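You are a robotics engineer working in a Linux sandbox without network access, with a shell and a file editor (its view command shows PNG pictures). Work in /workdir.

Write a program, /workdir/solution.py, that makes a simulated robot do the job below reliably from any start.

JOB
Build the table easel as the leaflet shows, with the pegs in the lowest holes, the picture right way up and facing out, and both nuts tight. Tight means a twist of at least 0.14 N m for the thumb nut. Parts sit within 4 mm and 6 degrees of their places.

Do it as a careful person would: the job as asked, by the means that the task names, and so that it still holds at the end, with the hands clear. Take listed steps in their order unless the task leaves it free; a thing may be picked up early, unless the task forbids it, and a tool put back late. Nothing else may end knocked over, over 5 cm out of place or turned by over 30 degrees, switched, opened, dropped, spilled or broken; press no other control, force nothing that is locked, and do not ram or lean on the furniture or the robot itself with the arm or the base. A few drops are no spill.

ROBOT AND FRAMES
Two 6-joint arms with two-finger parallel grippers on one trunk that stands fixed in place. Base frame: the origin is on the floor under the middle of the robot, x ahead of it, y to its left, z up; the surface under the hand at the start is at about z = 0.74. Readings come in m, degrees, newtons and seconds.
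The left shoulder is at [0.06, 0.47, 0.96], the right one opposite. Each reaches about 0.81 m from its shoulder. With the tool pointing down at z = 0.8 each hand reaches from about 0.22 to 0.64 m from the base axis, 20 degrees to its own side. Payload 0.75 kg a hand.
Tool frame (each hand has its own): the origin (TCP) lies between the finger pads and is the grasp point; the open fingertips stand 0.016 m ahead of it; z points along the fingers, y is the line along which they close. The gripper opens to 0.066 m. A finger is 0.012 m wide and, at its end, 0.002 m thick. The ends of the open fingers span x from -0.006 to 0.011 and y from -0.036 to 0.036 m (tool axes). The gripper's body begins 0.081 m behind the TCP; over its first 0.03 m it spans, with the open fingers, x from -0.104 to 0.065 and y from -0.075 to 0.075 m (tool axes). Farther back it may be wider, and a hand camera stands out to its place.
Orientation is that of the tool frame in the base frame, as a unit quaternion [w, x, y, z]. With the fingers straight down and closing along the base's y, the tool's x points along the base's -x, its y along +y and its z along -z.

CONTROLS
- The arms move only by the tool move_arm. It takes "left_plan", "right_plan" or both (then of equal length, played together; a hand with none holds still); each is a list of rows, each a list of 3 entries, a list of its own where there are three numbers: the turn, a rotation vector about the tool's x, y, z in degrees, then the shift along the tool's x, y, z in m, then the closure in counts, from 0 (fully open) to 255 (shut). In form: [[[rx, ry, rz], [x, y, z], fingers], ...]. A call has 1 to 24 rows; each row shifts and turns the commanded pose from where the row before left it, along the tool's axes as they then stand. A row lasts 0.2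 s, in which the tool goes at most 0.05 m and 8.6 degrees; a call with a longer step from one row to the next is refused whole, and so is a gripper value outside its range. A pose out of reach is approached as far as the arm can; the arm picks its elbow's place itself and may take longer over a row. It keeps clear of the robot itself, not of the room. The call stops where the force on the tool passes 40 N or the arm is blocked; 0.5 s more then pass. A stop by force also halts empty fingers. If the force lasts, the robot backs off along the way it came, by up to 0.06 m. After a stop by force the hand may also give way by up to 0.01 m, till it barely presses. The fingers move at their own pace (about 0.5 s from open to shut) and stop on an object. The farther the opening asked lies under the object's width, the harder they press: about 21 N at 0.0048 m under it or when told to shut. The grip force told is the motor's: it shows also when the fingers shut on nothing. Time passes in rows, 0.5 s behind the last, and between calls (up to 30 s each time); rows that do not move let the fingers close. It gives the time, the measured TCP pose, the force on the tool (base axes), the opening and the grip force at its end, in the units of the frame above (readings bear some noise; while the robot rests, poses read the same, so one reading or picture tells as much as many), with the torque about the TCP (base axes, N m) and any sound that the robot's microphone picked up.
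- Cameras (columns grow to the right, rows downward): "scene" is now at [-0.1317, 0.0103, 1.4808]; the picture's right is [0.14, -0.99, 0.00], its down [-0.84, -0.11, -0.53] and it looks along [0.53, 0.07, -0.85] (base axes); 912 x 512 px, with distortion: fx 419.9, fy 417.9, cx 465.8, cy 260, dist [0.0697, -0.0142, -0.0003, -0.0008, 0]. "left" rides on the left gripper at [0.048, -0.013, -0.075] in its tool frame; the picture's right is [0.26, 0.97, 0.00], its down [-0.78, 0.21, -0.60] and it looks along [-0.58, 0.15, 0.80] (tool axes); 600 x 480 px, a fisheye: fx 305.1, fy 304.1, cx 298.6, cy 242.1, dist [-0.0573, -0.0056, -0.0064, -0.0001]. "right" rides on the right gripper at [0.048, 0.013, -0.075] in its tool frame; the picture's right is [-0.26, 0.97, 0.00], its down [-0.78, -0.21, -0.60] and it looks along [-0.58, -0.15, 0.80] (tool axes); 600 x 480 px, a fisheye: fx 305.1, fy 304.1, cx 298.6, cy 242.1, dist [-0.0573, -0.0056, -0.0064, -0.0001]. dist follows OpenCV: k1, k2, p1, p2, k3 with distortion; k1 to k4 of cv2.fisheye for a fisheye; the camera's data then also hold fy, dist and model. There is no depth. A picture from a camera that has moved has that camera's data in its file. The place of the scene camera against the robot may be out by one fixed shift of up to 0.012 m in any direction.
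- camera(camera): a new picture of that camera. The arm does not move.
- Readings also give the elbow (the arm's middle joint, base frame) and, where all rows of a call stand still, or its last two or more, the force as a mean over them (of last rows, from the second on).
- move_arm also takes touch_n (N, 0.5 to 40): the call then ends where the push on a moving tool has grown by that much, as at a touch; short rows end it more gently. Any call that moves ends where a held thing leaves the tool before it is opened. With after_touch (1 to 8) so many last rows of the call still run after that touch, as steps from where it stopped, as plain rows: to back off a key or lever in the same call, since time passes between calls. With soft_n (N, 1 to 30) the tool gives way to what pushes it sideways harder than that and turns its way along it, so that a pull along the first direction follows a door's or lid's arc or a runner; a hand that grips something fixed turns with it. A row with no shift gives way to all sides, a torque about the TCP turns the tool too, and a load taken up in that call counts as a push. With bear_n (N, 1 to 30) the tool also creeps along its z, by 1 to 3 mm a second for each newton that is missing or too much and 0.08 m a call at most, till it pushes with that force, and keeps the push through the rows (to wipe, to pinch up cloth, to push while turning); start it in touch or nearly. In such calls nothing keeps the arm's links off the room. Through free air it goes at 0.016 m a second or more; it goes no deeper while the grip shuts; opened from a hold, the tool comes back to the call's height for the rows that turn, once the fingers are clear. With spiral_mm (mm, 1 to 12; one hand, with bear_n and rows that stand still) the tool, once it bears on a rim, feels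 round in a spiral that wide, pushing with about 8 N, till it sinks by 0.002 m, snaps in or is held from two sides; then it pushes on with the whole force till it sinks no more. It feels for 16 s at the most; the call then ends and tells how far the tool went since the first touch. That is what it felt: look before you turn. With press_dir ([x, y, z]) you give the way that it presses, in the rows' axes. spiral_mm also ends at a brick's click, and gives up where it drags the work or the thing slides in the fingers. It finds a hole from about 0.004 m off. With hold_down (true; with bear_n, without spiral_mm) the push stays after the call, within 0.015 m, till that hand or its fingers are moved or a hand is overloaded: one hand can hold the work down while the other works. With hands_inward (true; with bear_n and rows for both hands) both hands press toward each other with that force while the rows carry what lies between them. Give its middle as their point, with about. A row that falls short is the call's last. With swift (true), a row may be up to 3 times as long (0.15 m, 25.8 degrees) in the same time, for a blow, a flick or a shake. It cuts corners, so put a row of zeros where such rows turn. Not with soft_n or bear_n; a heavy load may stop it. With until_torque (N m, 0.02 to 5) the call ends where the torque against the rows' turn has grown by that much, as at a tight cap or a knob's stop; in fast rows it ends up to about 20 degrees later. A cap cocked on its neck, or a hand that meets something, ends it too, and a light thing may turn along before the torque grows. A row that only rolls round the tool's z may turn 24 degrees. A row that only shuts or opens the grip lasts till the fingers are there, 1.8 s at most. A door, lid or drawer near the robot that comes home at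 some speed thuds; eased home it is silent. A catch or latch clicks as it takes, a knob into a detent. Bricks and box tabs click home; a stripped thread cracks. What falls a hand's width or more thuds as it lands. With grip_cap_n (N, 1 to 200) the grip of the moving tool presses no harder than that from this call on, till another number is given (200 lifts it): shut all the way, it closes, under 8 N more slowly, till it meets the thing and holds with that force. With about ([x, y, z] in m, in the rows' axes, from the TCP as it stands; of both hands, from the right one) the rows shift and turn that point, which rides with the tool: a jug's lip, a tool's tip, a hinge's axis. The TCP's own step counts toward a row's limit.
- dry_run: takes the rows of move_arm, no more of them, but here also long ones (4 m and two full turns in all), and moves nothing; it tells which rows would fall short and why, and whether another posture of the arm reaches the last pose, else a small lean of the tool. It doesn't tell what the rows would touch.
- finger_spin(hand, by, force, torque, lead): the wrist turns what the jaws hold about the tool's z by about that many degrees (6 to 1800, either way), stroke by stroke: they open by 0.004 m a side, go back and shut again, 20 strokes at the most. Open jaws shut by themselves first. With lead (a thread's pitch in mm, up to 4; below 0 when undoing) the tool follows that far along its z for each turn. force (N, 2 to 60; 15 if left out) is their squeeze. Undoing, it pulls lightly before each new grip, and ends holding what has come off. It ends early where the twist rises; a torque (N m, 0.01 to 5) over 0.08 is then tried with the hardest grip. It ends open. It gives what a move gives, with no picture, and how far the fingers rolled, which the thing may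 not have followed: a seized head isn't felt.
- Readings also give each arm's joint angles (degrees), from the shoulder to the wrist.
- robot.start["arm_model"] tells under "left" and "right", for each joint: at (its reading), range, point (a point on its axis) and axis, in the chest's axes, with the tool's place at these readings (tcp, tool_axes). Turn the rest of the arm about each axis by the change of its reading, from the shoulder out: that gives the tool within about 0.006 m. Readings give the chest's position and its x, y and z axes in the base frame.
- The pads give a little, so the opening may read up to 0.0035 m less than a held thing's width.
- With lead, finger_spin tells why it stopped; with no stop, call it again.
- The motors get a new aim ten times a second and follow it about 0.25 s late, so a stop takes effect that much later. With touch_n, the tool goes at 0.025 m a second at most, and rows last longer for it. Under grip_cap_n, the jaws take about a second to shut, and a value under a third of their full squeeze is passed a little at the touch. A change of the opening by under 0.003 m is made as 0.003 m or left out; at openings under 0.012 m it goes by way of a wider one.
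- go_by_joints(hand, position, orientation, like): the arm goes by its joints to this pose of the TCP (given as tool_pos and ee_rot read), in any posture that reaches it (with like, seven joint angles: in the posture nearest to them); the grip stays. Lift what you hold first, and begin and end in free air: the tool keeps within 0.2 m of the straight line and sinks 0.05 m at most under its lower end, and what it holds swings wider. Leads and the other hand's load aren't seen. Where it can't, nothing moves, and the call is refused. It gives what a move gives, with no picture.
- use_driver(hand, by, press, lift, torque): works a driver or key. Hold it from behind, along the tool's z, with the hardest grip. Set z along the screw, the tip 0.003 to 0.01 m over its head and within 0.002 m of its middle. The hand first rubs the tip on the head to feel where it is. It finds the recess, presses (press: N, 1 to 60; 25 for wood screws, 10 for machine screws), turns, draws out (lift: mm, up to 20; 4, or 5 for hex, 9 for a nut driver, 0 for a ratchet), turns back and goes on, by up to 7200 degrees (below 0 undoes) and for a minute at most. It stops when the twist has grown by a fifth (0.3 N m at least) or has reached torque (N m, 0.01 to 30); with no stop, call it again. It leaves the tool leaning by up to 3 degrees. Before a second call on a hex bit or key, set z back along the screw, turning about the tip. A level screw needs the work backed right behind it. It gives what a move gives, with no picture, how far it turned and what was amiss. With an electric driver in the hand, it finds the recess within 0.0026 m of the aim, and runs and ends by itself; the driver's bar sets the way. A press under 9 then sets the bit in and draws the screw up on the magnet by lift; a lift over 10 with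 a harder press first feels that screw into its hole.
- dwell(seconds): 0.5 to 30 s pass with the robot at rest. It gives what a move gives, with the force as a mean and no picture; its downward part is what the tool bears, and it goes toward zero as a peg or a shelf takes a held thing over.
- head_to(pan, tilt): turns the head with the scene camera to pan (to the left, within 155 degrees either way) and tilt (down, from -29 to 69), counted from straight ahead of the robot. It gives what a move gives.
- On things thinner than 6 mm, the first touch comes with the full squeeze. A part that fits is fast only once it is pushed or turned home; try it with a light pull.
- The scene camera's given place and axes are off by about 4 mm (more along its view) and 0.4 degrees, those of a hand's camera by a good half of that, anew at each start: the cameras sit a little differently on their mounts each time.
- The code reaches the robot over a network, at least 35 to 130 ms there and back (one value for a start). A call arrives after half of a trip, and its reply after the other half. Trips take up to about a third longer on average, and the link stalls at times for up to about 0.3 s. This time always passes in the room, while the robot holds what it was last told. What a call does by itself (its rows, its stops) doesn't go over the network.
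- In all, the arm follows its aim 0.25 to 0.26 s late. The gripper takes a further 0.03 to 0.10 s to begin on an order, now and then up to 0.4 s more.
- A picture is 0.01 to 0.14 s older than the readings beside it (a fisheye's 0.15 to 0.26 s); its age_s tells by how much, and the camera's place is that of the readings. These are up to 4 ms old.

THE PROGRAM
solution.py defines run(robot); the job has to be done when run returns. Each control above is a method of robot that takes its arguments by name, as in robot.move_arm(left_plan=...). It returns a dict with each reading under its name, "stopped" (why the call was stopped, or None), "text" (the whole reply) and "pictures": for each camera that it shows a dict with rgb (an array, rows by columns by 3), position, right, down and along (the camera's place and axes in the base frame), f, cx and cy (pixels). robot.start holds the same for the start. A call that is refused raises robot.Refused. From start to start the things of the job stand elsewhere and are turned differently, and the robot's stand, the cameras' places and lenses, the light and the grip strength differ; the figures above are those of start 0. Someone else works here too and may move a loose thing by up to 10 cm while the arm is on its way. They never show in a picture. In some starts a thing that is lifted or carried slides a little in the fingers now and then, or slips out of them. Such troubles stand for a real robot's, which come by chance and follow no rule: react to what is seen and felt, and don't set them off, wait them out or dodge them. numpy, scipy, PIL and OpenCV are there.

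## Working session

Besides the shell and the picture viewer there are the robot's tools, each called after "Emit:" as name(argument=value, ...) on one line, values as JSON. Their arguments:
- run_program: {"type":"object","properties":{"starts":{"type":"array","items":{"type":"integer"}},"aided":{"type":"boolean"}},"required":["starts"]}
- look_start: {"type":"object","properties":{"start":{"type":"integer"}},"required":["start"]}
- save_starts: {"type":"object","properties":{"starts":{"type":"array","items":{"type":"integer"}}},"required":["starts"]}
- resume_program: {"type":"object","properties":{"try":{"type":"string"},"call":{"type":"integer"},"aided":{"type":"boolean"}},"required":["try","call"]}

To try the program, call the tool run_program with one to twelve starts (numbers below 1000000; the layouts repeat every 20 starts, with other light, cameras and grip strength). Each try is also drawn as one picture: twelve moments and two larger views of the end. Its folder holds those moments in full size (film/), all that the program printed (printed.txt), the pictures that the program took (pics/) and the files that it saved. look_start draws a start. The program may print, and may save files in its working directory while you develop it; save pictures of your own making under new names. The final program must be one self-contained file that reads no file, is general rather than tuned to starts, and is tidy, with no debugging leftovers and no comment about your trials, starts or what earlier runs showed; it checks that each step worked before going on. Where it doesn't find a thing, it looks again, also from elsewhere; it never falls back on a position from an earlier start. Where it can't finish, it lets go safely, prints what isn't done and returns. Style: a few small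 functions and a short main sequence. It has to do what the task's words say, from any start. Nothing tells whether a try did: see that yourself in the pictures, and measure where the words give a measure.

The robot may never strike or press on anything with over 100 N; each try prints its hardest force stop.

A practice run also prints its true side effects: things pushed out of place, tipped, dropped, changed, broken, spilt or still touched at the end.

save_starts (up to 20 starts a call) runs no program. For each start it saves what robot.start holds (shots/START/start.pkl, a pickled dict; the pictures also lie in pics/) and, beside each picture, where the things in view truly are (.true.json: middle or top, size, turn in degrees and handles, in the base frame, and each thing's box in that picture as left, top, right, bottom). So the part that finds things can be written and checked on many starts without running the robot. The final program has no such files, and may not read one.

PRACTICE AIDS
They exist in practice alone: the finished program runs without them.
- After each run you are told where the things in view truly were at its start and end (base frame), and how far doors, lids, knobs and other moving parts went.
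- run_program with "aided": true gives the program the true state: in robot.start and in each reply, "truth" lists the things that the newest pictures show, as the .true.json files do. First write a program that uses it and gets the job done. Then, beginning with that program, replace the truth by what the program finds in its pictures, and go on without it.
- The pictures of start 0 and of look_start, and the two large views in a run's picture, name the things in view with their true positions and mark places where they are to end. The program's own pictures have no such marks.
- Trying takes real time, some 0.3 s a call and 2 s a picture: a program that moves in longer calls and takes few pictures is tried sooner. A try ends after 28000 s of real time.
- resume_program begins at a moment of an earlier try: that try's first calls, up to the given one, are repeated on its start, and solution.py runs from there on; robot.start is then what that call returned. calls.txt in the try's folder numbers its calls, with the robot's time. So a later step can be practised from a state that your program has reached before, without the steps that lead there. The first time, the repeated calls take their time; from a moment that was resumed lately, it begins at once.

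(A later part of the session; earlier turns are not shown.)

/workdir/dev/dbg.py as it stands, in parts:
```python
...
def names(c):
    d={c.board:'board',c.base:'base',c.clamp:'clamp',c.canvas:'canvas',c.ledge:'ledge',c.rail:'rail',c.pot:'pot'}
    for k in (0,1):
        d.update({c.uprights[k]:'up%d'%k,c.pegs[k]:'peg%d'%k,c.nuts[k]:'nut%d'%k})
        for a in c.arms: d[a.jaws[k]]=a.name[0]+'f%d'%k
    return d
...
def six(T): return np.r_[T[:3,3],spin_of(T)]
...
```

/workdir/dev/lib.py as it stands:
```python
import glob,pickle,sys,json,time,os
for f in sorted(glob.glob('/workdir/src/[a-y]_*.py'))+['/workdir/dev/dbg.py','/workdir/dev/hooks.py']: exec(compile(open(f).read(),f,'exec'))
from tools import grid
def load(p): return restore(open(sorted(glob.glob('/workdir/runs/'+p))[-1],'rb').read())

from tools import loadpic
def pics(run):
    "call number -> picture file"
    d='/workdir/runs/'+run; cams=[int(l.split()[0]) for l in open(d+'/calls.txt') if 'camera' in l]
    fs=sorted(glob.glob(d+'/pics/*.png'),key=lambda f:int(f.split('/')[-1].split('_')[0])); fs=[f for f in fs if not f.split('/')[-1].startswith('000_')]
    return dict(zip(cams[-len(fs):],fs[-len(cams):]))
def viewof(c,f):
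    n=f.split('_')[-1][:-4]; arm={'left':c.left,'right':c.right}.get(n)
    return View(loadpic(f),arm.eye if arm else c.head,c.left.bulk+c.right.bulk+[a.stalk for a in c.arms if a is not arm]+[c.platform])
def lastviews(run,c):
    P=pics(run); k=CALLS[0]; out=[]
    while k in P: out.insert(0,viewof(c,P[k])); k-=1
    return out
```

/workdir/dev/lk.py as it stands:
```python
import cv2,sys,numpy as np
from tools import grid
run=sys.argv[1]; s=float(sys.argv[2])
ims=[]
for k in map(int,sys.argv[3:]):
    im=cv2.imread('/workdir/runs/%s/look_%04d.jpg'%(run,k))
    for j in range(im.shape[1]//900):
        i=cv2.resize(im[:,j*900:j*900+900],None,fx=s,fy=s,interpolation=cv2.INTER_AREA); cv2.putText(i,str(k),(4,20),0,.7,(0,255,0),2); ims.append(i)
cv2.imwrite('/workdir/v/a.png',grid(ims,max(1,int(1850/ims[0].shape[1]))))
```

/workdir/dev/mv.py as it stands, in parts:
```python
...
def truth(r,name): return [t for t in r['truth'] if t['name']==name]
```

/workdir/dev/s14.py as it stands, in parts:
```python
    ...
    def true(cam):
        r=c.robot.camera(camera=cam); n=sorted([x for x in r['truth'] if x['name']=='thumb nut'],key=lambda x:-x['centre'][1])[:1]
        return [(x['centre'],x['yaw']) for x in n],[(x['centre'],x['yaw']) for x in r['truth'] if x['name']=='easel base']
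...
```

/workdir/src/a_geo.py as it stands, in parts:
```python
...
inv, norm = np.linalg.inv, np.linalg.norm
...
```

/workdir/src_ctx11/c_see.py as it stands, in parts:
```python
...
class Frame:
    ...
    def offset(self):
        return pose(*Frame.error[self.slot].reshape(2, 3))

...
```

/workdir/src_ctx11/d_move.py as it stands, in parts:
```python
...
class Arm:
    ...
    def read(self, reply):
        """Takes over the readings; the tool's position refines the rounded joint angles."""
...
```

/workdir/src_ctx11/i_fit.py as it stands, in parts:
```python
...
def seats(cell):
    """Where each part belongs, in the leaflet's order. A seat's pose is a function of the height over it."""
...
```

```bash
cd /workdir/dev; export OMP_NUM_THREADS=1; cat z18.py z23.py; for s in 24 26 29 30 32 36 38 39 40 48 53 54; do echo "== $s"; sed -n '/recheck nut0/,$p' ../runs/032_start$s/log.txt | grep -E "felt|stroke|recheck t|swing|regrip" | cut -c1-110; done
```

```text
import pickle,sys,numpy as np,re,glob
def go(run):
    T=pickle.load(open('/workdir/runs/%s/truth.pkl'%run,'rb')); marks=[(int(m[1]),m[2]) for m in re.finditer(r'\[(\d+) \d+s\] (?:===== )(\w+)',open('/workdir/runs/%s/log.txt'%run).read())]
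    out={0:[],'L':[],'C':[],'K':[],'U':[]}
    for call,t,cam,th in T:
        ups=sorted([x for x in th if x['name']=='easel upright' and x['centre'][2]>0.88],key=lambda x:x['centre'][1])
        if len(ups)<2: continue
        a,b=(np.array(u['centre'][:2]) for u in ups); y=(b-a)/np.linalg.norm(b-a); x=np.array([y[1],-y[0]])
        out['U'].append((call,ups[0]['tilt'],ups[1]['tilt']))
        for p in th:
            c=np.array(p['centre'][:2])
            if p['name']=='ledge peg' and p['centre'][2]>0.81:
                k=int(np.linalg.norm(c-b)<np.linalg.norm(c-a)); d=c-(a,b)[k]
                if abs(d@y)<0.006 and k==0: out[k].append((call,-(d@x)*1000-15))
            for key,nm in (('L','canvas ledge'),('C','flower canvas'),('K','canvas clamp bar')):
                if p['name']==nm and p['centre'][2]>0.81: d=c-(a+b)/2; out[key].append((call,d@x*1000,d@y*1000,p['tilt'],p['centre'][2]*1000))
    print(run)
    for (c0,n),(c1,_) in zip(marks,marks[1:]+[(99999,'')]):
        if n in ('pot','up0','up1','peg0','peg1','ledge','canvas'): continue
        g=np.linspace(c0,min(c1,T[-1][0]),5 if 'nut' in n else 3)
        for lo,hi in zip(g,g[1:]):
            s='  %-7s'%n
            for k in out:
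                o=np.array(out[k]); m=o[(o[:,0]>=lo)&(o[:,0]<hi)] if len(o) else []
                s+=' | %s '%k+(' '.join('%6.1f'%v for v in np.median(m[:,1:],0)*0.5+m[:,1:].mean(0)*.5) if len(m) else ' '*(7*(o.shape[1]-1)-1))
            print(s)
for r in sys.argv[1:]: go(r)
import re,sys
for run in sys.argv[1:]:
    print(run)
    out='';felt=[];h=None
    for l in open('/workdir/runs/%s/log.txt'%run):
        if 'swing' in l: print(out); out='  '+' '.join(l.split()[3:])+': '
        m=re.search(r'regrip (\d+).* h (\S+)',l)
        if m: h=float(m[2]); felt=[]
        m=re.search(r'felt (\S+) w (\S+) lag (\S+) d (\S+) r (\d)',l)
        if m: felt.append(tuple(map(float,m.groups())))
        m=re.search(r'stroke (\w+) deg (\S+) (\d)',l)
        if m:
            if m[1]=='False': out+='(%.1f %.0f)'%(h,float(m[2]))
            else: f=felt[-1]; out+=' [%.1f %.0f° r%s t%.2f dw%.1f lag%.1f d%.1f]'%(h,float(m[2]),m[3],f[0],f[1]-min(x[1] for x in felt),f[2],f[3]) if m[3]!='0' else ' {%.1f %.0f}'%(h,float(m[2]))
    print(out)
== 24
[1737 2562s] swing right 90.0 lean 48
[1757 2586s] regrip 200 err [-0.37 -0.36 -0.26] h -0.06 base [40.37  5.38 -2.73]
[1760 2590s]   felt 0.00 w 26.2 lag 0.57 d 0.8 r 0
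[1764 2594s]   felt 0.25 w 25.5 lag 1.01 d 1.6 r 1
[1764 2594s] stroke True deg 30.0 1
[1770 2601s] regrip 200 err [-0.72 -0.73  0.07] h -0.16 base [40.49  5.25 -2.61]
[1773 2604s]   felt 0.00 w 26.6 lag 0.41 d 0.8 r 0
[1777 2608s]   felt 0.31 w 25.1 lag 1.07 d 1.1 r 1
[1777 2608s] stroke True deg 30.0 1
[1788 2618s] regrip 200 err [ 0.5  -0.26  0.15] h -0.01 base [40.54  5.21 -2.72]
[1791 2621s]   felt 0.00 w 26.6 lag 0.15 d 0.5 r 0
[1795 2626s]   felt 0.34 w 25.1 lag 1.08 d 1.5 r 1
[1795 2626s] stroke True deg 30.0 1
== 26
[1748 2642s] swing right 90.0 lean 54
[1762 2661s] regrip 200 err [-0.13  0.09  0.95] h 0.20 base [10.71 24.36  0.06]
[1768 2668s]   felt 0.30 w 25.9 lag 1.36 d 2.2 r 1
[1768 2668s] stroke True deg 15.0 1
[1779 2678s] regrip 200 err [ 0.28 -0.16  0.3 ] h 0.07 base [10.2  24.14 -0.07]
[1785 2684s]   felt 0.22 w 25.9 lag 1.39 d 1.4 r 1
[1785 2684s] stroke True deg 15.0 1
[1793 2693s] regrip 200 err [-0.2   0.4   0.58] h 0.05 base [10.39 24.45  0.06]
[1799 2700s]   felt 0.19 w 25.5 lag 1.16 d 0.9 r 0
[1800 2701s]   felt 0.00 w 27.4 lag 0.45 d 0.5 r 2
[1800 2701s] stroke True deg 30.0 2
== 29
[1982 3035s] swing right 90.0 lean 54
[1999 3056s] regrip 200 err [-0.42 -0.21 -0.18] h 0.20 base [20.06 28.59 -2.22]
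[2002 3059s]   felt 0.00 w 26.0 lag 0.47 d 0.4 r 0
[2006 3064s]   felt 0.29 w 25.8 lag 1.07 d 2.1 r 1
[2006 3064s] stroke True deg 30.0 1
[2015 3072s] regrip 200 err [ 0.29 -0.23 -0.5 ] h -0.02 base [20.14 28.37 -2.24]
[2018 3075s]   felt 0.00 w 26.0 lag 0.51 d 1.0 r 0
[2022 3080s]   felt 0.39 w 25.5 lag 1.17 d 1.9 r 1
[2022 3080s] stroke True deg 30.0 1
[2028 3086s] regrip 200 err [ 0.23 -0.61 -0.17] h -0.01 base [20.25 28.39 -2.16]
[2031 3089s]   felt 0.00 w 26.3 lag 0.45 d 1.1 r 0
[2035 3094s]   felt 0.25 w 25.8 lag 1.07 d 1.4 r 1
[2035 3094s] stroke True deg 30.0 1
== 30
[1482 2253s] swing right 105.0 lean 54
[1494 2270s] regrip 200 err [ 0.36  0.18 -0.58] h 0.03 base [44.22  4.38 -3.44]
[1500 2277s]   felt 0.30 w 25.5 lag 1.36 d 2.0 r 1
[1500 2277s] stroke True deg 15.0 1
[1511 2287s] regrip 200 err [-0.57 -0.53 -0.75] h 0.08 base [44.12  4.27 -3.5 ]
[1517 2293s]   felt 0.38 w 25.3 lag 1.32 d 2.0 r 1
[1517 2293s] stroke True deg 15.0 1
[1526 2301s] regrip 200 err [ 0.56 -0.34  0.81] h 0.13 base [43.98  4.47 -3.58]
[1532 2307s]   felt 0.35 w 25.3 lag 1.43 d 2.0 r 1
[1532 2307s] stroke True deg 15.0 1
== 32
[1889 2864s] swing right 82.5 lean 60
[1906 2886s] regrip 200 err [ 0.06 -0.21 -0.17] h -0.06 base [34.31 -2.4   0.5 ]
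[1909 2889s]   felt 0.00 w 25.5 lag 0.08 d 2.0 r 0
[1913 2893s]   felt 0.25 w 26.3 lag 0.75 d 1.2 r 2
[1913 2893s] stroke True deg 30.0 2
[1919 2899s] regrip 200 err [-0.29 -1.17  0.45] h -0.04 base [34.29 -2.15  0.38]
[1922 2903s]   felt 0.00 w 25.9 lag 0.22 d 1.3 r 0
[1923 2904s]   felt 0.00 w 26.3 lag 0.69 d 1.0 r 0
[1924 2906s]   felt 0.00 w 27.0 lag 0.06 d 0.4 r 2
[1924 2906s] stroke True deg 45.0 2
== 36
[1888 2996s] swing right 82.5 lean 54
[1899 3012s] regrip 200 err [ 0.13 -0.55 -1.01] h 0.15 base [22.75 24.22  1.75]
[1904 3019s]   felt 0.19 w 26.8 lag 1.09 d 1.9 r 2
[1904 3019s] stroke True deg 15.0 2
[1915 3029s] regrip 200 err [-0.44 -0.05  1.54] h 0.01 base [22.84 24.04  1.62]
[1921 3037s]   felt 0.20 w 26.8 lag 1.01 d 1.8 r 2
[1921 3037s] stroke True deg 15.0 2
== 38
[2141 3211s] swing right 97.5 lean 54
[2156 3232s] regrip 200 err [-0.12  0.24  0.05] h 0.07 base [16.86 22.62 -2.21]
[2162 3238s]   felt 0.29 w 26.9 lag 1.00 d 2.6 r 2
[2162 3238s] stroke True deg 15.0 2
[2173 3248s] regrip 200 err [-0.26 -0.39  3.92] h -0.04 base [16.78 22.62 -2.33]
[2179 3255s]   felt 0.07 w 0.0 lag 0.79 d 1.6 r 0
[2180 3256s] recheck trouble the right arm fell short: stopped in row 1 (right hand): the held thing left the 
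== 39
[1451 2302s] swing right 127.5 lean 36
[1465 2322s] regrip 200 err [0.07 0.01 0.59] h 0.18 base [32.38 -1.06  0.29]
[1468 2326s]   felt 0.00 w 26.2 lag 0.55 d 0.1 r 0
[1472 2330s]   felt 0.35 w 25.3 lag 1.83 d 1.0 r 1
[1472 2330s] stroke True deg 30.0 1
[1478 2336s] regrip 200 err [ 0.35 -0.54 -0.87] h 0.21 base [32.32 -1.01  0.34]
[1481 2339s]   felt 0.00 w 26.2 lag 0.06 d 0.7 r 0
[1485 2344s]   felt 0.43 w 25.6 lag 1.90 d 0.6 r 1
[1485 2344s] stroke True deg 30.0 1
[1495 2354s] regrip 200 err [-0.75 -0.94 -0.22] h 0.23 base [32.39 -1.09  0.35]
[1501 2360s]   felt 0.06 w 26.2 lag 0.74 d 1.1 r 0
[1505 2365s]   felt 0.34 w 25.3 lag 1.92 d 1.3 r 1
[1505 2365s] stroke True deg 30.0 1
== 40
[1638 2586s] swing right 120.0 lean 48
[1656 2611s] regrip 200 err [ 0.88 -0.09 -4.26] h 0.41 base [35.86 -1.63  0.86]
[1662 2617s]   felt 0.42 w 25.5 lag 1.45 d 0.9 r 1
[1662 2617s] stroke True deg 15.0 1
[1672 2626s] regrip 200 err [0.24 0.09 1.02] h 0.35 base [35.75 -1.75  0.8 ]
[1678 2633s]   felt 0.28 w 25.5 lag 1.40 d 2.5 r 1
[1678 2633s] stroke True deg 15.0 1
[1687 2642s] regrip 200 err [ 0.69 -0.3  -0.29] h 0.23 base [35.83 -1.88  0.92]
[1693 2648s]   felt 0.34 w 25.2 lag 1.25 d 3.7 r 2
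[1693 2648s] stroke True deg 15.0 2
== 48
[1863 3258s] swing right 120.0 lean 36
[1879 3280s] regrip 200 err [-0.04 -0.1   0.05] h -0.27 base [35.4   0.51  2.11]
[1885 3287s]   felt 0.13 w 27.0 lag 0.75 d 2.1 r 0
[1886 3288s]   felt 0.00 w 25.7 lag -0.07 d 0.8 r 0
[1890 3293s]   felt 0.21 w 26.5 lag 1.13 d 2.2 r 2
[1890 3293s] stroke True deg 45.0 2
[1896 3299s] regrip 200 err [ 0.15  0.95 -0.34] h -0.41 base [34.93  0.84  1.96]
[1899 3303s]   felt 0.00 w 27.2 lag 0.55 d 1.8 r 2
[1899 3303s] stroke True deg 15.0 2
== 53
[1922 2845s] swing right 97.5 lean 60
[1939 2867s] regrip 200 err [-0.38  0.41  1.13] h 0.20 base [13.96 26.91  1.87]
[1945 2873s]   felt 0.33 w 25.9 lag 1.02 d 2.8 r 2
[1945 2873s] stroke True deg 15.0 2
[1952 2881s] regrip 200 err [-0.57 -0.25 -0.81] h -0.07 base [13.98 26.33  1.79]
[1958 2887s]   felt 0.40 w 25.9 lag 1.29 d 1.8 r 1
[1958 2887s] stroke True deg 15.0 1
== 54
[1548 2461s] swing right 90.0 lean 48
[1567 2486s] regrip 200 err [-0.11 -0.67 -0.71] h -0.18 base [35.9   0.34 -1.05]
[1573 2493s]   felt 0.32 w 26.4 lag 1.29 d 2.1 r 2
[1573 2493s] stroke True deg 15.0 2
[1580 2501s] regrip 200 err [0.14 0.16 0.42] h -0.11 base [35.94  0.15 -1.05]
[1586 2507s]   felt 0.30 w 26.4 lag 1.19 d 1.7 r 2
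[1586 2507s] stroke True deg 15.0 2
```

```bash
cd /workdir/dev; for s in 24 26 29 30 32 36 38 39 40 48 53 54; do echo "== $s"; grep -E "TROUBLE|in mount|shove|draw|stray" ../runs/032_start$s/log.txt | cut -c1-150; done; grep -E "  end" ../runs/032_start39/log.txt
```

```text
== 24
[67 172s] draw 622.4481183905392 8.214226427351425 right [-0.1   0.71 -0.7 ]
[187 328s] stray nut1 [ 33.23 178.62]
[763 1155s] in mount: it binds h 10.7
[764 1159s] TROUBLE it binds
== 26
[78 198s] draw 691.2993115397919 10.396747076500466 right [-0.1   0.71 -0.7 ]
[98 227s] drawn [ 4.57 26.18  0.08 -0.12  0.08  0.46]
[1276 1967s] TROUBLE the left arm fell short: stopped in row 6 (left hand): the held thing left the tool; the commanded pose is now the measured one
== 29
[104 268s] draw 697.2439760992737 10.05897930720509 right [-0.1   0.71 -0.7 ]
[128 298s] drawn [ 3.55 27.35  0.01 -0.04  0.19 -0.32]
[195 402s] TROUBLE a thing beside it has been moved
[215 436s] stray nut1 [ 91.68 281.75]
[1374 2174s] shove canvas 5.999130197023302 right (array([-0.  ,  1.  , -0.02]), array([ 1.  , -0.  , -0.04]))
== 30
[68 181s] draw 556.599563915386 6.8275626724315135 left [-0.12 -0.5  -0.86]
[73 190s] TROUBLE it is not where it was
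[976 1498s] TROUBLE the right arm fell short: stopped in row 2 (right hand): the held thing left the tool; the commanded pose is now the measured one
== 32
[68 175s] draw 662.4745952789929 inf left [-0.1  -0.71 -0.7 ]
[73 184s] TROUBLE it is not where it was
[958 1539s] TROUBLE it is not where it was
[1225 1918s] TROUBLE the fingers missed it
== 36
[70 196s] draw 696.1599802935707 11.361148138432936 right [-0.1   0.71 -0.7 ]
[92 227s] drawn [ 3.52 28.22 -0.03 -0.19  0.06  0.33]
[1815 2836s] shove canvas 5.999367456191067 right (array([ 0.33,  0.94, -0.05]), array([ 0.16, -0.  ,  0.99]))
== 38
[76 201s] draw 699.9101922632706 9.259884766964628 right [-0.1   0.71 -0.7 ]
[95 230s] drawn [ 3.88 25.11 -0.17 -0.12  0.14  0.15]
[95 230s] stray pot [ 80.34 319.23]
[263 499s] stray rail [130.23 484.67]
[293 556s] TROUBLE the left arm fell short: stopped in row 10 (left hand): the held thing left the tool; the commanded pose is now the measured one
[450 780s] in mount: the left arm does not reach h 16.2
[451 784s] TROUBLE the left arm does not reach
[824 1326s] TROUBLE it cannot be put in as it is held
[1592 2454s] in mount: it is not where it was h 14.2
[1593 2458s] TROUBLE it is not where it was
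== 39
[70 186s] draw 567.9781986665425 6.800550208719865 right [-0.12  0.5  -0.86]
[676 1088s] TROUBLE no free way for the left arm
== 40
[75 188s] draw 527.6414809313542 6.466868149850642 left [-0.12 -0.5  -0.86]
[305 520s] in mount: it has turned in the fingers h 28.4
[306 522s] TROUBLE it has turned in the fingers
[689 1090s] TROUBLE it is not where it was
== 48
[139 386s] draw 565.8269981325559 6.725135194943542 left [-0.12 -0.5  -0.86]
[139 386s] stray clamp [281.46 833.14]
[151 412s] stray canvas [249.85 661.46]
[216 518s] stray canvas [ 34.87 276.76]
[240 568s] TROUBLE a thing beside it has been moved
[260 601s] stray nut0 [120.13 383.44]
[347 734s] in mount: it binds h 22.1
[348 738s] TROUBLE it binds
[389 822s] stray canvas [ 96.32 514.7 ]
[803 1542s] TROUBLE it cannot be put in as it is held
[1338 2400s] TROUBLE it is not where it was
[1443 2564s] shove canvas 5.997723474694543 left (array([-0.05, -1.  ,  0.  ]), array([-0.1 ,  0.  , -0.99]))
== 53
[78 206s] draw 694.2604786910513 11.561368831483538 right [-0.1   0.71 -0.7 ]
[99 235s] drawn [ 3.8  27.8  -0.13 -0.08  0.13 -0.01]
[869 1349s] in mount: it binds h 10.0
[870 1353s] TROUBLE it binds
[1398 2075s] shove canvas 5.999401638001088 right (array([ 0.17,  0.98, -0.14]), array([ 0.63, -0.  ,  0.78]))
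== 54
[68 190s] draw 555.8222065966465 6.832672500806648 left [-0.12 -0.5  -0.86]
[1450 2302s]   end pot [ 0.02 -0.37  0.26  0.86 -0.29 -0.38]
[1450 2302s]   end up0 [-0.02  0.16 -0.29 -0.07  0.13 -0.22]
[1450 2302s]   end up1 [ 0.22 -0.06 -0.   -0.04  0.18 -1.43]
[1450 2302s]   end peg0 [-0.31  0.07  0.7  -0.07 -3.2  -0.  ]
[1450 2302s]   end peg1 [-0.71  0.36  0.91 -5.88 -3.07 -0.15]
[1450 2302s]   end ledge [ 0.21 -0.3  -0.08  0.09 -3.98 -0.08]
[1450 2302s]   end canvas [-1.41  0.22 -0.41  0.04  3.15 -0.3 ]
[1450 2302s]   end clamp [ 0.03  0.08 -0.42  0.15  3.17 -0.03]
[1450 2302s]   end rail [ 1.48 -0.23 -0.51  0.18 -0.94  0.4 ]
[1450 2302s]   end nut0 [-0.01  0.02  0.08 -0.07  0.06  0.17]
[1450 2302s]   end nut1 [-0.03  0.09 -0.26  0.11  0.52  0.37]
```

```bash
cd /workdir/dev; export OMP_NUM_THREADS=1; cat > z34.py <<'E'
"true end state relative to the uprights, from the last truths"
import pickle,sys,numpy as np
def go(run):
    T=pickle.load(open('/workdir/runs/%s/truth.pkl'%run,'rb'))[-14:]
    out={}
    for call,t,cam,th in T:
        ups=sorted([x for x in th if x['name']=='easel upright' and x['centre'][2]>0.88],key=lambda x:x['centre'][1])
        if len(ups)<2: continue
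        a,b=(np.array(u['centre'])*1000 for u in ups); y=(b-a)/np.linalg.norm(b-a); x=np.array([y[1],-y[0],0]); m=(a+b)/2
        out.setdefault('up',[]).append((0,np.linalg.norm(b-a),m[2],max(u['tilt'] for u in ups)))
        for p in th:
            d=np.array(p['centre'])*1000-m; n=p['name'].split()[-1]
            if n in('peg','nut'): n+=str(int(d@y>0))
            if n in ('peg0','peg1','nut0','nut1','ledge','canvas','bar','rail','pot'): out.setdefault(n,[]).append((d@x,d@y,p['centre'][2]*1000,p['tilt']))
    print(run,' | '.join('%s %s'%(k,' '.join('%.1f'%v for v in np.mean(out[k],0))) for k in ('up','peg0','peg1','ledge','canvas','bar','rail','pot') if k in out), [round(np.mean(out[k],0)[2],1) for k in ('nut0','nut1') if k in out])
for r in sys.argv[1:]: go(r)
E
python z34.py $(cd ../runs; ls -d 032_*); cat > /tmp/q.py <<'E'
exec(open("lib.py").read())
c=load('032_start39/snap_*_end.pkl')
for p in seats(c): print(names(c)[p],six(offset(c,p)))
E
python /tmp/q.py; ls ../runs/032_start39/look_1[45]* | tail -8
```

```text
032_start24 up 0.0 119.2 897.1 8.8 | peg0 -16.0 -59.4 830.0 85.0 | peg1 -16.1 60.8 830.0 85.0 | ledge -18.1 0.5 850.0 5.1 | canvas -16.0 1.7 918.0 10.8 | bar 4.0 0.5 983.0 10.8 | rail 18.0 0.2 1016.0 8.8 | pot -111.1 -0.4 779.0 0.0 [np.float64(1029.2), np.float64(1029.3)]
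032_start26 up 0.0 119.8 897.2 8.8 | peg0 -16.0 -60.0 830.0 85.0 | peg1 -17.0 60.0 830.0 84.0 | ledge -17.9 0.2 850.0 5.6 | canvas -16.3 2.0 918.0 11.8 | bar 3.9 -0.1 982.2 11.8 | rail 18.4 -0.1 1016.0 8.8 | pot -110.7 -0.8 779.0 0.0 [np.float64(1029.2), np.float64(1029.4)]
032_start29 up 0.0 119.1 897.2 8.8 | peg0 -16.0 -59.9 830.0 85.0 | peg1 -16.0 60.0 830.0 85.0 | ledge -17.8 -0.0 850.0 5.6 | canvas -16.1 0.9 918.0 10.9 | bar 3.9 0.4 982.9 10.9 | rail 18.8 -0.1 1016.0 8.8 | pot -111.0 -0.5 779.0 0.0 [np.float64(1029.2), np.float64(1029.3)]
032_start30 up 0.0 119.3 897.8 8.2 | peg0 -15.0 -59.6 830.0 85.0 | peg1 -15.1 60.6 830.0 85.0 | ledge -17.3 0.4 850.0 5.0 | canvas -17.0 1.4 918.0 11.0 | bar 4.1 0.4 982.8 11.0 | rail 18.1 0.2 1016.0 8.2 | pot -111.4 0.4 779.0 0.0 [np.float64(1029.8), np.float64(1029.8)]
032_start32 up 0.0 119.4 897.6 8.4 | peg0 -16.0 -59.4 830.0 85.0 | peg1 -16.0 60.6 830.0 85.0 | ledge -17.6 0.5 850.0 5.4 | canvas -16.3 -0.5 918.0 10.9 | bar 4.1 0.2 983.0 10.9 | rail 18.1 -0.9 1016.0 171.6 | pot -110.6 0.4 779.0 0.0 [np.float64(1029.6), np.float64(1029.9)]
032_start36 up 0.0 120.0 897.1 8.6 | peg0 -16.0 -59.9 830.0 85.0 | peg1 -16.7 60.0 830.0 85.0 | ledge -18.2 0.5 850.0 5.0 | canvas -16.5 1.3 918.0 11.0 | bar 4.4 -0.1 982.4 11.0 | rail 19.1 -0.5 1016.0 8.6 | pot -112.2 -0.2 779.0 0.0 [np.float64(1029.3), np.float64(1029.1)]
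032_start38 up 0.0 119.2 897.1 8.9 | peg0 -16.0 -59.2 830.0 85.0 | peg1 -16.0 59.9 830.0 85.0 | ledge -17.7 0.6 850.0 5.1 | canvas -15.8 0.9 918.0 11.0 | bar 4.3 0.4 982.9 11.0 | rail 18.5 -0.1 1016.0 171.1 | pot -111.0 -0.1 779.0 0.0 [np.float64(1029.1), np.float64(1029.2)]
032_start39 up 0.0 119.9 897.5 8.3 | peg0 -16.0 -59.3 830.0 85.0 | peg1 -16.0 60.4 830.0 85.0 | ledge -17.4 0.4 850.0 5.0 | canvas -16.3 0.1 918.0 11.3 | bar 3.9 -0.3 982.7 11.3 | rail 18.1 -0.7 1016.0 8.3 | pot -110.7 0.1 779.0 0.0 [np.float64(1029.7), np.float64(1029.8)]
032_start40 up 0.0 119.8 897.0 8.3 | peg0 -16.0 -59.9 830.0 85.0 | peg1 -16.0 60.1 830.0 85.0 | ledge -17.6 0.2 850.0 5.0 | canvas -16.5 0.3 918.0 11.3 | bar 4.5 -0.1 982.7 11.3 | rail 18.7 0.7 1016.0 8.3 | pot -110.7 -1.4 779.0 0.0 [np.float64(1029.1), np.float64(1029.1)]
032_start48 up 0.0 119.2 897.1 8.9 | peg0 -16.2 -59.9 830.0 84.6 | peg1 -16.0 59.7 830.0 84.6 | ledge -17.6 0.3 850.0 5.4 | canvas -15.1 2.1 918.0 10.0 | bar 4.6 -0.5 983.0 10.0 | rail 18.7 -0.5 1016.0 8.9 | pot -110.6 0.4 779.0 0.0 [np.float64(1029.1), np.float64(1029.4)]
032_start53 up 0.0 120.1 897.0 9.0 | peg0 -17.0 -59.5 830.0 85.0 | peg1 -17.0 60.6 830.0 85.0 | ledge -18.2 0.7 850.0 5.0 | canvas -17.6 2.6 918.0 11.0 | bar 4.3 -0.2 982.0 11.0 | rail 19.2 1.2 1016.0 9.0 | pot -112.7 1.0 779.0 0.0 [np.float64(1029.0), np.float64(1029.2)]
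032_start54 up 0.0 119.7 897.7 8.3 | peg0 -16.4 -60.1 830.0 85.0 | peg1 -16.0 60.0 830.0 84.9 | ledge -17.4 -0.1 850.0 5.1 | canvas -16.2 1.4 918.0 11.1 | bar 4.0 0.0 982.7 11.1 | rail 18.3 -0.8 1016.0 8.3 | pot -110.6 -0.6 779.0 0.0 [np.float64(1029.7), np.float64(1029.9)]
../runs/032_start39/look_1424.jpg
../runs/032_start39/look_1431.jpg
../runs/032_start39/look_1442.jpg
../runs/032_start39/look_1457.jpg
../runs/032_start39/look_1461.jpg
../runs/032_start39/look_1477.jpg
../runs/032_start39/look_1490.jpgTraceback (most recent call last):
  File "/tmp/q.py", line 1, in <module>
    exec(open("lib.py").read())
    ~~~~^^^^^^^^^^^^^^^^^^^^^^^
  File "<string>", line 3, in <module>
ModuleNotFoundError: No module named 'tools'
```

View /workdir/runs/032_start39/film.png

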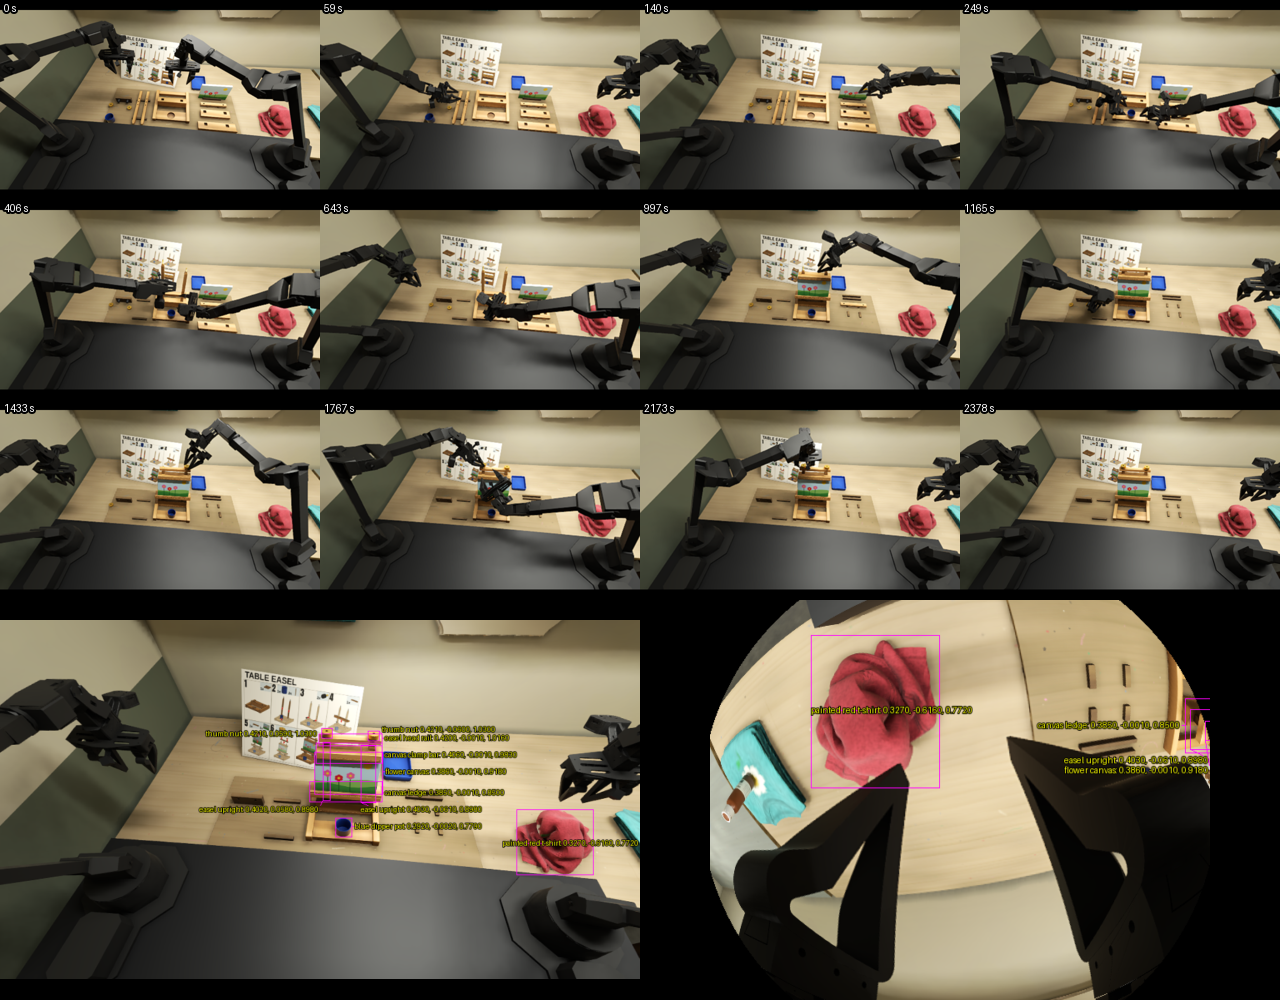

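```bash
cd /workdir/dev; export OMP_NUM_THREADS=1; cp /tmp/q.py q.py; python q.py; sed -n 1,75p ../runs/032_start48/log.txt | grep -v "^\[.*look \['[lr]'\] [lr]f0" | cut -c1-170; python z29.py 032_start48 2>/dev/null | head
```

```text
pot [ 0.14 -0.43  0.42  0.32 -0.17 -0.38]
up0 [-0.22  0.22 -0.24 -0.04 -0.13  1.22]
up1 [ 0.24 -0.14 -0.24  0.04 -2.09  0.27]
peg0 [-0.14  0.04  0.71 -0.05 -3.13 -0.  ]
peg1 [-0.39  0.26  0.66 -3.91 -3.   -0.1 ]
ledge [ 1.64 -0.17  0.11  0.11 -2.37 -1.2 ]
canvas [ 3.    1.21 -0.9   0.42  4.08 -2.53]
clamp [ 3.77 -0.56 -0.28  0.27  4.05 -3.54]
rail [ 4.97 -0.32 -0.41  0.22  1.19 -3.49]
nut0 [ 0.34 -0.19  0.23  0.14  0.16  0.17]
nut1 [ 0.04  0.05 -0.23 -0.26  0.54  0.37]
[33 62s] locate pot 0.66 [ 153.76  420.     16.29  106.53    8.94 -115.26]
[40 85s] look ['l'] 
[44 92s] look ['l'] 
[44 92s] locate pot 0.66 [104.77 420.01  19.21  18.17  82.85 -41.28]
[48 102s] look ['l'] 
[48 102s] locate pot 0.77 [131.78 402.2   -0.43 -23.03  -0.24  -0.49]
[48 102s] locate nut0 0.83 [-21.1  275.21  -0.66  -0.71   0.17   0.25]
[48 102s] locate nut1 0.8 [-70.1  384.25   0.06  -0.19  -0.03  -1.26]
[80 189s] locate ledge 0.66 [-161.42 -259.84   -9.94    3.76    0.25  178.48]
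[85 208s] look ['r'] 
[89 214s] look ['r'] 
[89 214s] locate ledge 0.66 [ -95.93 -261.69   -6.72    0.38   -0.84   -1.31]
[93 227s] look ['r'] 
[93 227s] locate ledge 0.66 [ -96.29 -261.95   -6.82    1.44   -0.16   -1.12]
[98 243s] look ['r'] 
[98 243s] locate ledge 0.66 [ -84.01 -245.26    9.76    2.13  179.78    2.  ]
[102 258s] look ['r'] 
[102 258s] locate ledge 0.66 [ -91.61 -262.28    7.49 -179.21    2.28    3.61]
[107 277s] look ['r'] 
[107 277s] locate ledge 0.66 [-127.63 -212.67   38.47   -1.07  -89.99   -0.87]
[107 277s] locate rail 0.66 [  95.05 -289.58    6.46 -114.98    0.95  136.43]
[114 308s] look ['r'] 
[118 314s] look ['r'] 
[118 314s] locate rail 0.66 [  49.81 -270.73    0.1     3.06   -7.37   -1.15]
[124 333s] look ['r'] 
[124 333s] locate rail 0.66 [ 110.43 -219.79    9.41 -116.15   -2.39  134.53]
[128 347s] look ['r'] 
[128 347s] locate rail 0.66 [  99.5  -258.71   18.46   -3.75   10.4   177.97]
[133 363s] look ['r'] 
[133 363s] locate rail 0.66 [  51.15 -269.3    14.67   -1.64    6.9    -0.87]
[137 375s] look ['r'] 
[137 375s] locate rail 0.66 [  53.12 -267.04    6.83    8.93    4.56 -179.53]
[139 386s] meadow [np.float64(1.09), 0.4, np.float64(-1.09), 0.4]
[139 386s] draw 565.8269981325559 6.725135194943542 left [-0.12 -0.5  -0.86]
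[139 386s] ===== pot Mon Dec 28 16:54:04 2026 cpu 136 rss 333
[139 386s] stray clamp [281.46 833.14]
[151 412s] look ['l', 'r'] clamp 0.71
[151 412s] stray canvas [249.85 661.46]
[162 433s] look ['l', 'r'] canvas 0.74
[162 433s] plan pot 8.8 [('left', array([ 2., -1., 30.]), array([ 0.4, -0.2, -0.9]))]
[171 459s] look ['l'] pot 0.82
[176 464s] look ['l'] pot 0.83
[183 474s] look ['l'] pot 0.76
[194 497s] look ['l', 'r'] base 0.59 pot 0.76
[194 497s]    seen 31.7 [-0.34 -2.3 ] [-0.97  1.13 -0.46] base [28.98 -0.65 -0.3 ]
[199 502s] look ['l', 'r'] base 0.67 pot 0.86
[199 502s]    seen 19.1 [ 0.73 -0.44] [-0.11  0.12 -0.15] base [28.94 -0.84 -0.45]
[203 508s]    at 16.2 [-0.09  0.36]
[204 509s]    fk 8.9 [ 0.07 -0.61]
[207 510s] look ['l', 'r'] base 0.69 pot 0.83
[207 510s]    seen 9.2 [0.65 0.89] [ 2.76 -0.8   0.24] base [28.94 -0.85 -0.44]
[208 512s]    fk 1.5 [-0.34  0.57]
[211 513s] look ['l', 'r'] base 0.73 pot 0.82
[211 513s]    seen 0.6 [0.42 2.42] [ 2.17 -0.75  0.73] base [28.78 -0.99 -0.44]
[216 518s] look ['l', 'r'] base 0.75 pot 0.85
[216 518s] final 0.4 [-0.14  2.28  0.  ] [1.05 0.53 1.42] base [29.14 -1.11 -0.14  0.1  -0.03 -0.36]
[216 518s] ===== up0 Mon Dec 28 16:56:44 2026 cpu 159 rss 333
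[216 518s] stray canvas [ 34.87 276.76]
[228 544s] look ['l', 'r'] canvas 0.72
[228 544s] plan up0 10.5 [('left', array([ -5.,   0., 134.]), array([-1. ,  0. , -0.3]))]
[237 564s] look ['l'] up0 0.83
[240 568s] look ['l'] up0 0.87
[240 568s] TROUBLE a thing beside it has been moved
026_start0 [(1048, 'nut1')]
      easel base@1437(nut1) [375.  61. 776.] from [([370.0, 50.0, 776.0], 1413)]
026_start1 [(1241, 'nut1')]
      blue dipper pot@576(canvas) [376. -48. 779.] from [([494.0, 347.0, 772.0], 82)]
      easel base@576(canvas) [456. -47. 776.] from [([430.0, -52.0, 776.0], 569)]
      blue dipper pot@584(canvas) [399. -46. 779.] from [([494.0, 347.0, 772.0], 82)]
      easel base@584(canvas) [478. -43. 776.] from [([430.0, -52.0, 776.0], 569)]
      blue dipper pot@1659(nut1) [393. -34. 779.] from [([494.0, 347.0, 772.0], 82)]
026_start13 [(1174, 'nut1')]
026_start14 [(1249, 'nut1')]
```

```bash
cd /workdir/dev; export OMP_NUM_THREADS=1; python - <<'E'
import json,glob
for s in range(20):
    for f in glob.glob('/workdir/shots/%d/pics/*scene*.true.json'%s):
        d=json.load(open(f)); d=d if isinstance(d,list) else d.get('things',d)
        print(s,[(x['yaw'],x.get('tilt')) for x in d if 'rail' in x['name']])
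E
awk -F'[][ ]' '$2>=940 && $2<=1260' ../runs/032_start32/log.txt | cut -c1-150 | head -70
```

```text
0 [(92.0, 90)]
1 [(-90.0, 0)]
2 [(-90.0, 0)]
3 [(-90.0, 0)]
4 [(-90.0, 0)]
5 [(-90.0, 0)]
6 [(-90.0, 0)]
7 [(76.0, 5)]
8 [(-90.0, 0)]
9 [(-90.0, 0)]
10 [(81.0, 6)]
11 [(-90.0, 0)]
12 [(90.0, 6)]
13 [(-88.0, 0)]
14 [(-90.0, 0)]
15 [(-90.0, 0)]
16 [(-90.0, 0)]
17 [(-90.0, 0)]
18 [(92.0, 0)]
19 [(-90.0, 0)]
[940 1516s]   felt 0.00 w 25.5 lag -0.27 d 1.0 r 0
[940 1516s] stroke False deg 75.0 0
[945 1522s] look ['r'] base 0.81 easel 0.85 up0 0.76 up1 0.75 nut0 0.88
[949 1527s] regrip 8 err [ 0.31 -0.65 -0.87] h 5.33 base [33.71 -1.99  0.43]
[952 1532s]   felt 0.00 w 27.4 lag -0.18 d 0.4 r 0
[953 1533s]   felt 0.00 w 27.4 lag 0.13 d 1.0 r 0
[953 1533s] stroke False deg 75.0 0
[958 1539s] look ['r'] base 0.78 easel 0.21 up0 0.48 up1 0.37 nut0 0.38
[958 1539s] TROUBLE it is not where it was
[978 1573s] look ['l', 'r'] nut0 0.92
[978 1573s] swing right 75.0 lean 60
[986 1590s] look ['r'] base 0.77 easel 0.89 up0 0.73 up1 0.68 nut0 0.92
[995 1599s] look ['r'] base 0.75 easel 0.83 up0 0.75 up1 0.72 nut0 0.88
[996 1601s] regrip 8 err [-0.18  0.04  0.89] h 4.98 base [33.44 -2.39  0.49]
[999 1606s]   felt 0.00 w 25.5 lag -0.14 d 0.1 r 0
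[1000 1608s]   felt 0.00 w 25.5 lag -0.06 d 0.5 r 0
[1000 1608s] stroke False deg 75.0 0
[1005 1614s] look ['r'] base 0.74 easel 0.85 up0 0.76 up1 0.71 nut0 0.87
[1007 1617s] regrip 8 err [-0.19 -0.45  0.38] h 4.87 base [33.95 -2.21  0.6 ]
[1010 1622s]   felt 0.00 w 27.4 lag -0.43 d 1.0 r 0
[1011 1623s]   felt 0.00 w 27.4 lag 0.06 d 0.3 r 0
[1011 1623s] stroke False deg 75.0 0
[1016 1629s] look ['r'] base 0.68 easel 0.84 up0 0.76 up1 0.68 nut0 0.86
[1018 1632s] regrip 8 err [-0.45  0.55 -0.22] h 4.65 base [33.88 -2.13  0.6 ]
[1021 1638s]   felt 0.00 w 27.4 lag -0.35 d 0.4 r 0
[1022 1639s]   felt 0.00 w 27.0 lag 0.14 d 0.6 r 0
[1022 1639s] stroke False deg 75.0 0
[1027 1645s] look ['r'] base 0.76 easel 0.84 up0 0.73 up1 0.70 nut0 0.92
[1029 1648s] regrip 8 err [-0.49 -0.17  1.09] h 4.45 base [33.24 -2.65  0.44]
[1032 1653s]   felt 0.00 w 25.9 lag -0.37 d 0.8 r 0
[1033 1654s]   felt 0.00 w 25.9 lag -0.01 d 0.2 r 0
[1033 1654s] stroke False deg 75.0 0
[1038 1660s] look ['r'] base 0.48 easel 0.82 up0 0.70 up1 0.72 nut0 0.92
[1044 1667s] regrip 8 err [-0.03  0.06  0.03] h 4.28 base [32.33 -3.41  1.25]
[1047 1672s]   felt 0.00 w 27.4 lag -0.18 d 1.0 r 0
[1048 1673s]   felt 0.00 w 27.4 lag -0.13 d 1.3 r 0
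[1048 1673s] stroke False deg 75.0 0
[1053 1679s] look ['r'] base 0.80 easel 0.83 up0 0.79 up1 0.72 nut0 0.87
[1056 1682s] regrip 8 err [ 0.54 -0.68  0.83] h 4.08 base [33.51 -2.86  0.76]
[1059 1688s]   felt 0.00 w 25.5 lag -0.08 d 0.2 r 0
[1060 1690s]   felt 0.00 w 25.5 lag 0.12 d 0.5 r 0
[1060 1690s] stroke False deg 75.0 0
[1065 1695s] look ['r'] base 0.70 easel 0.83 up0 0.73 up1 0.74 nut0 0.87
[1068 1699s] regrip 8 err [ 0.23 -0.22  0.78] h 3.96 base [33.74 -2.6   0.67]
[1071 1704s]   felt 0.00 w 27.4 lag -0.22 d 0.9 r 0
[1072 1706s]   felt 0.00 w 27.4 lag 0.03 d 0.4 r 0
[1072 1706s] stroke False deg 75.0 0
[1077 1712s] look ['r'] base 0.69 easel 0.84 up0 0.76 up1 0.79 nut0 0.87
[1083 1718s] regrip 8 err [ 0.35 -0.75 -3.59] h 3.76 base [33.64 -2.85  0.69]
[1086 1724s]   felt 0.00 w 25.5 lag 0.23 d 0.4 r 0
[1087 1726s]   felt 0.00 w 25.5 lag 0.36 d 0.7 r 0
[1087 1726s] stroke False deg 75.0 0
[1092 1731s] look ['r'] base 0.74 easel 0.81 up0 0.76 up1 0.79 nut0 0.92
[1094 1734s] regrip 8 err [-0.23 -0.85 -0.12] h 3.60 base [33.68 -2.5   0.58]
[1097 1739s]   felt 0.00 w 27.4 lag 0.07 d 0.7 r 0
[1098 1741s]   felt 0.00 w 27.4 lag 0.37 d 0.7 r 0
[1098 1741s] stroke False deg 75.0 0
[1103 1747s] look ['r'] base 0.69 easel 0.82 up0 0.79 up1 0.78 nut0 0.82
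[1104 1749s] regrip 8 err [-0.58  0.06 -0.48] h 3.30 base [33.8  -1.98  0.54]
[1107 1754s]   felt 0.00 w 25.5 lag 0.17 d 0.6 r 0
[1108 1756s]   felt 0.00 w 25.5 lag 0.58 d 0.5 r 0
[1108 1756s] stroke False deg 75.0 0
[1113 1762s] look ['r'] base 0.72 easel 0.83 up0 0.76 up1 0.81 nut0 0.92
[1116 1766s] regrip 8 err [ 0.55  0.03 -0.33] h 3.12 base [33.98 -1.9   0.56]
[1119 1771s]   felt 0.00 w 27.4 lag -0.27 d 0.7 r 0
[1120 1772s]   felt 0.00 w 27.4 lag 0.03 d 0.3 r 0
[1120 1772s] stroke False deg 75.0 0
[1125 1778s] look ['r'] base 0.74 easel 0.85 up0 0.82 up1 0.76 nut0 0.87
[1126 1780s] regrip 8 err [-0.56  0.04 -0.85] h 2.92 base [33.69 -1.91  0.56]
[1129 1786s]   felt 0.00 w 27.0 lag 0.13 d 0.2 r 0
```

```bash
cd /workdir/dev; export OMP_NUM_THREADS=1; awk -F'[][ ]' '$2<=82' ../runs/032_start48/log.txt | cut -c1-120; python lk.py 032_start48 0.66 $(ls ../runs/032_start48/look_00[5678]* | sed 's/.*look_0*//;s/.jpg//' | head -6)
```

```text
[12 20s] look ['l'] lf0+lf1 0.78
[17 33s] look ['l'] lf0+lf1 0.80
[21 41s] look ['l'] lf0+lf1 0.79
[25 49s] look ['l'] lf0+lf1 0.73
[29 55s] look ['l'] lf0+lf1 0.68
[33 62s] look ['l'] lf0+lf1 0.77
[33 62s] locate pot 0.66 [ 153.76  420.     16.29  106.53    8.94 -115.26]
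[40 85s] look ['l'] 
[44 92s] look ['l'] 
[44 92s] locate pot 0.66 [104.77 420.01  19.21  18.17  82.85 -41.28]
[48 102s] look ['l'] 
[48 102s] locate pot 0.77 [131.78 402.2   -0.43 -23.03  -0.24  -0.49]
[48 102s] locate nut0 0.83 [-21.1  275.21  -0.66  -0.71   0.17   0.25]
[48 102s] locate nut1 0.8 [-70.1  384.25   0.06  -0.19  -0.03  -1.26]
[56 134s] look ['r'] rf0+rf1 0.78
[61 148s] look ['r'] rf0+rf1 0.68
[65 157s] look ['r'] rf0+rf1 0.76
[70 167s] look ['r'] rf0+rf1 0.74
[75 178s] look ['r'] rf0+rf1 0.79
[80 189s] look ['r'] rf0+rf1 0.66
[80 189s] locate ledge 0.66 [-161.42 -259.84   -9.94    3.76    0.25  178.48]
```

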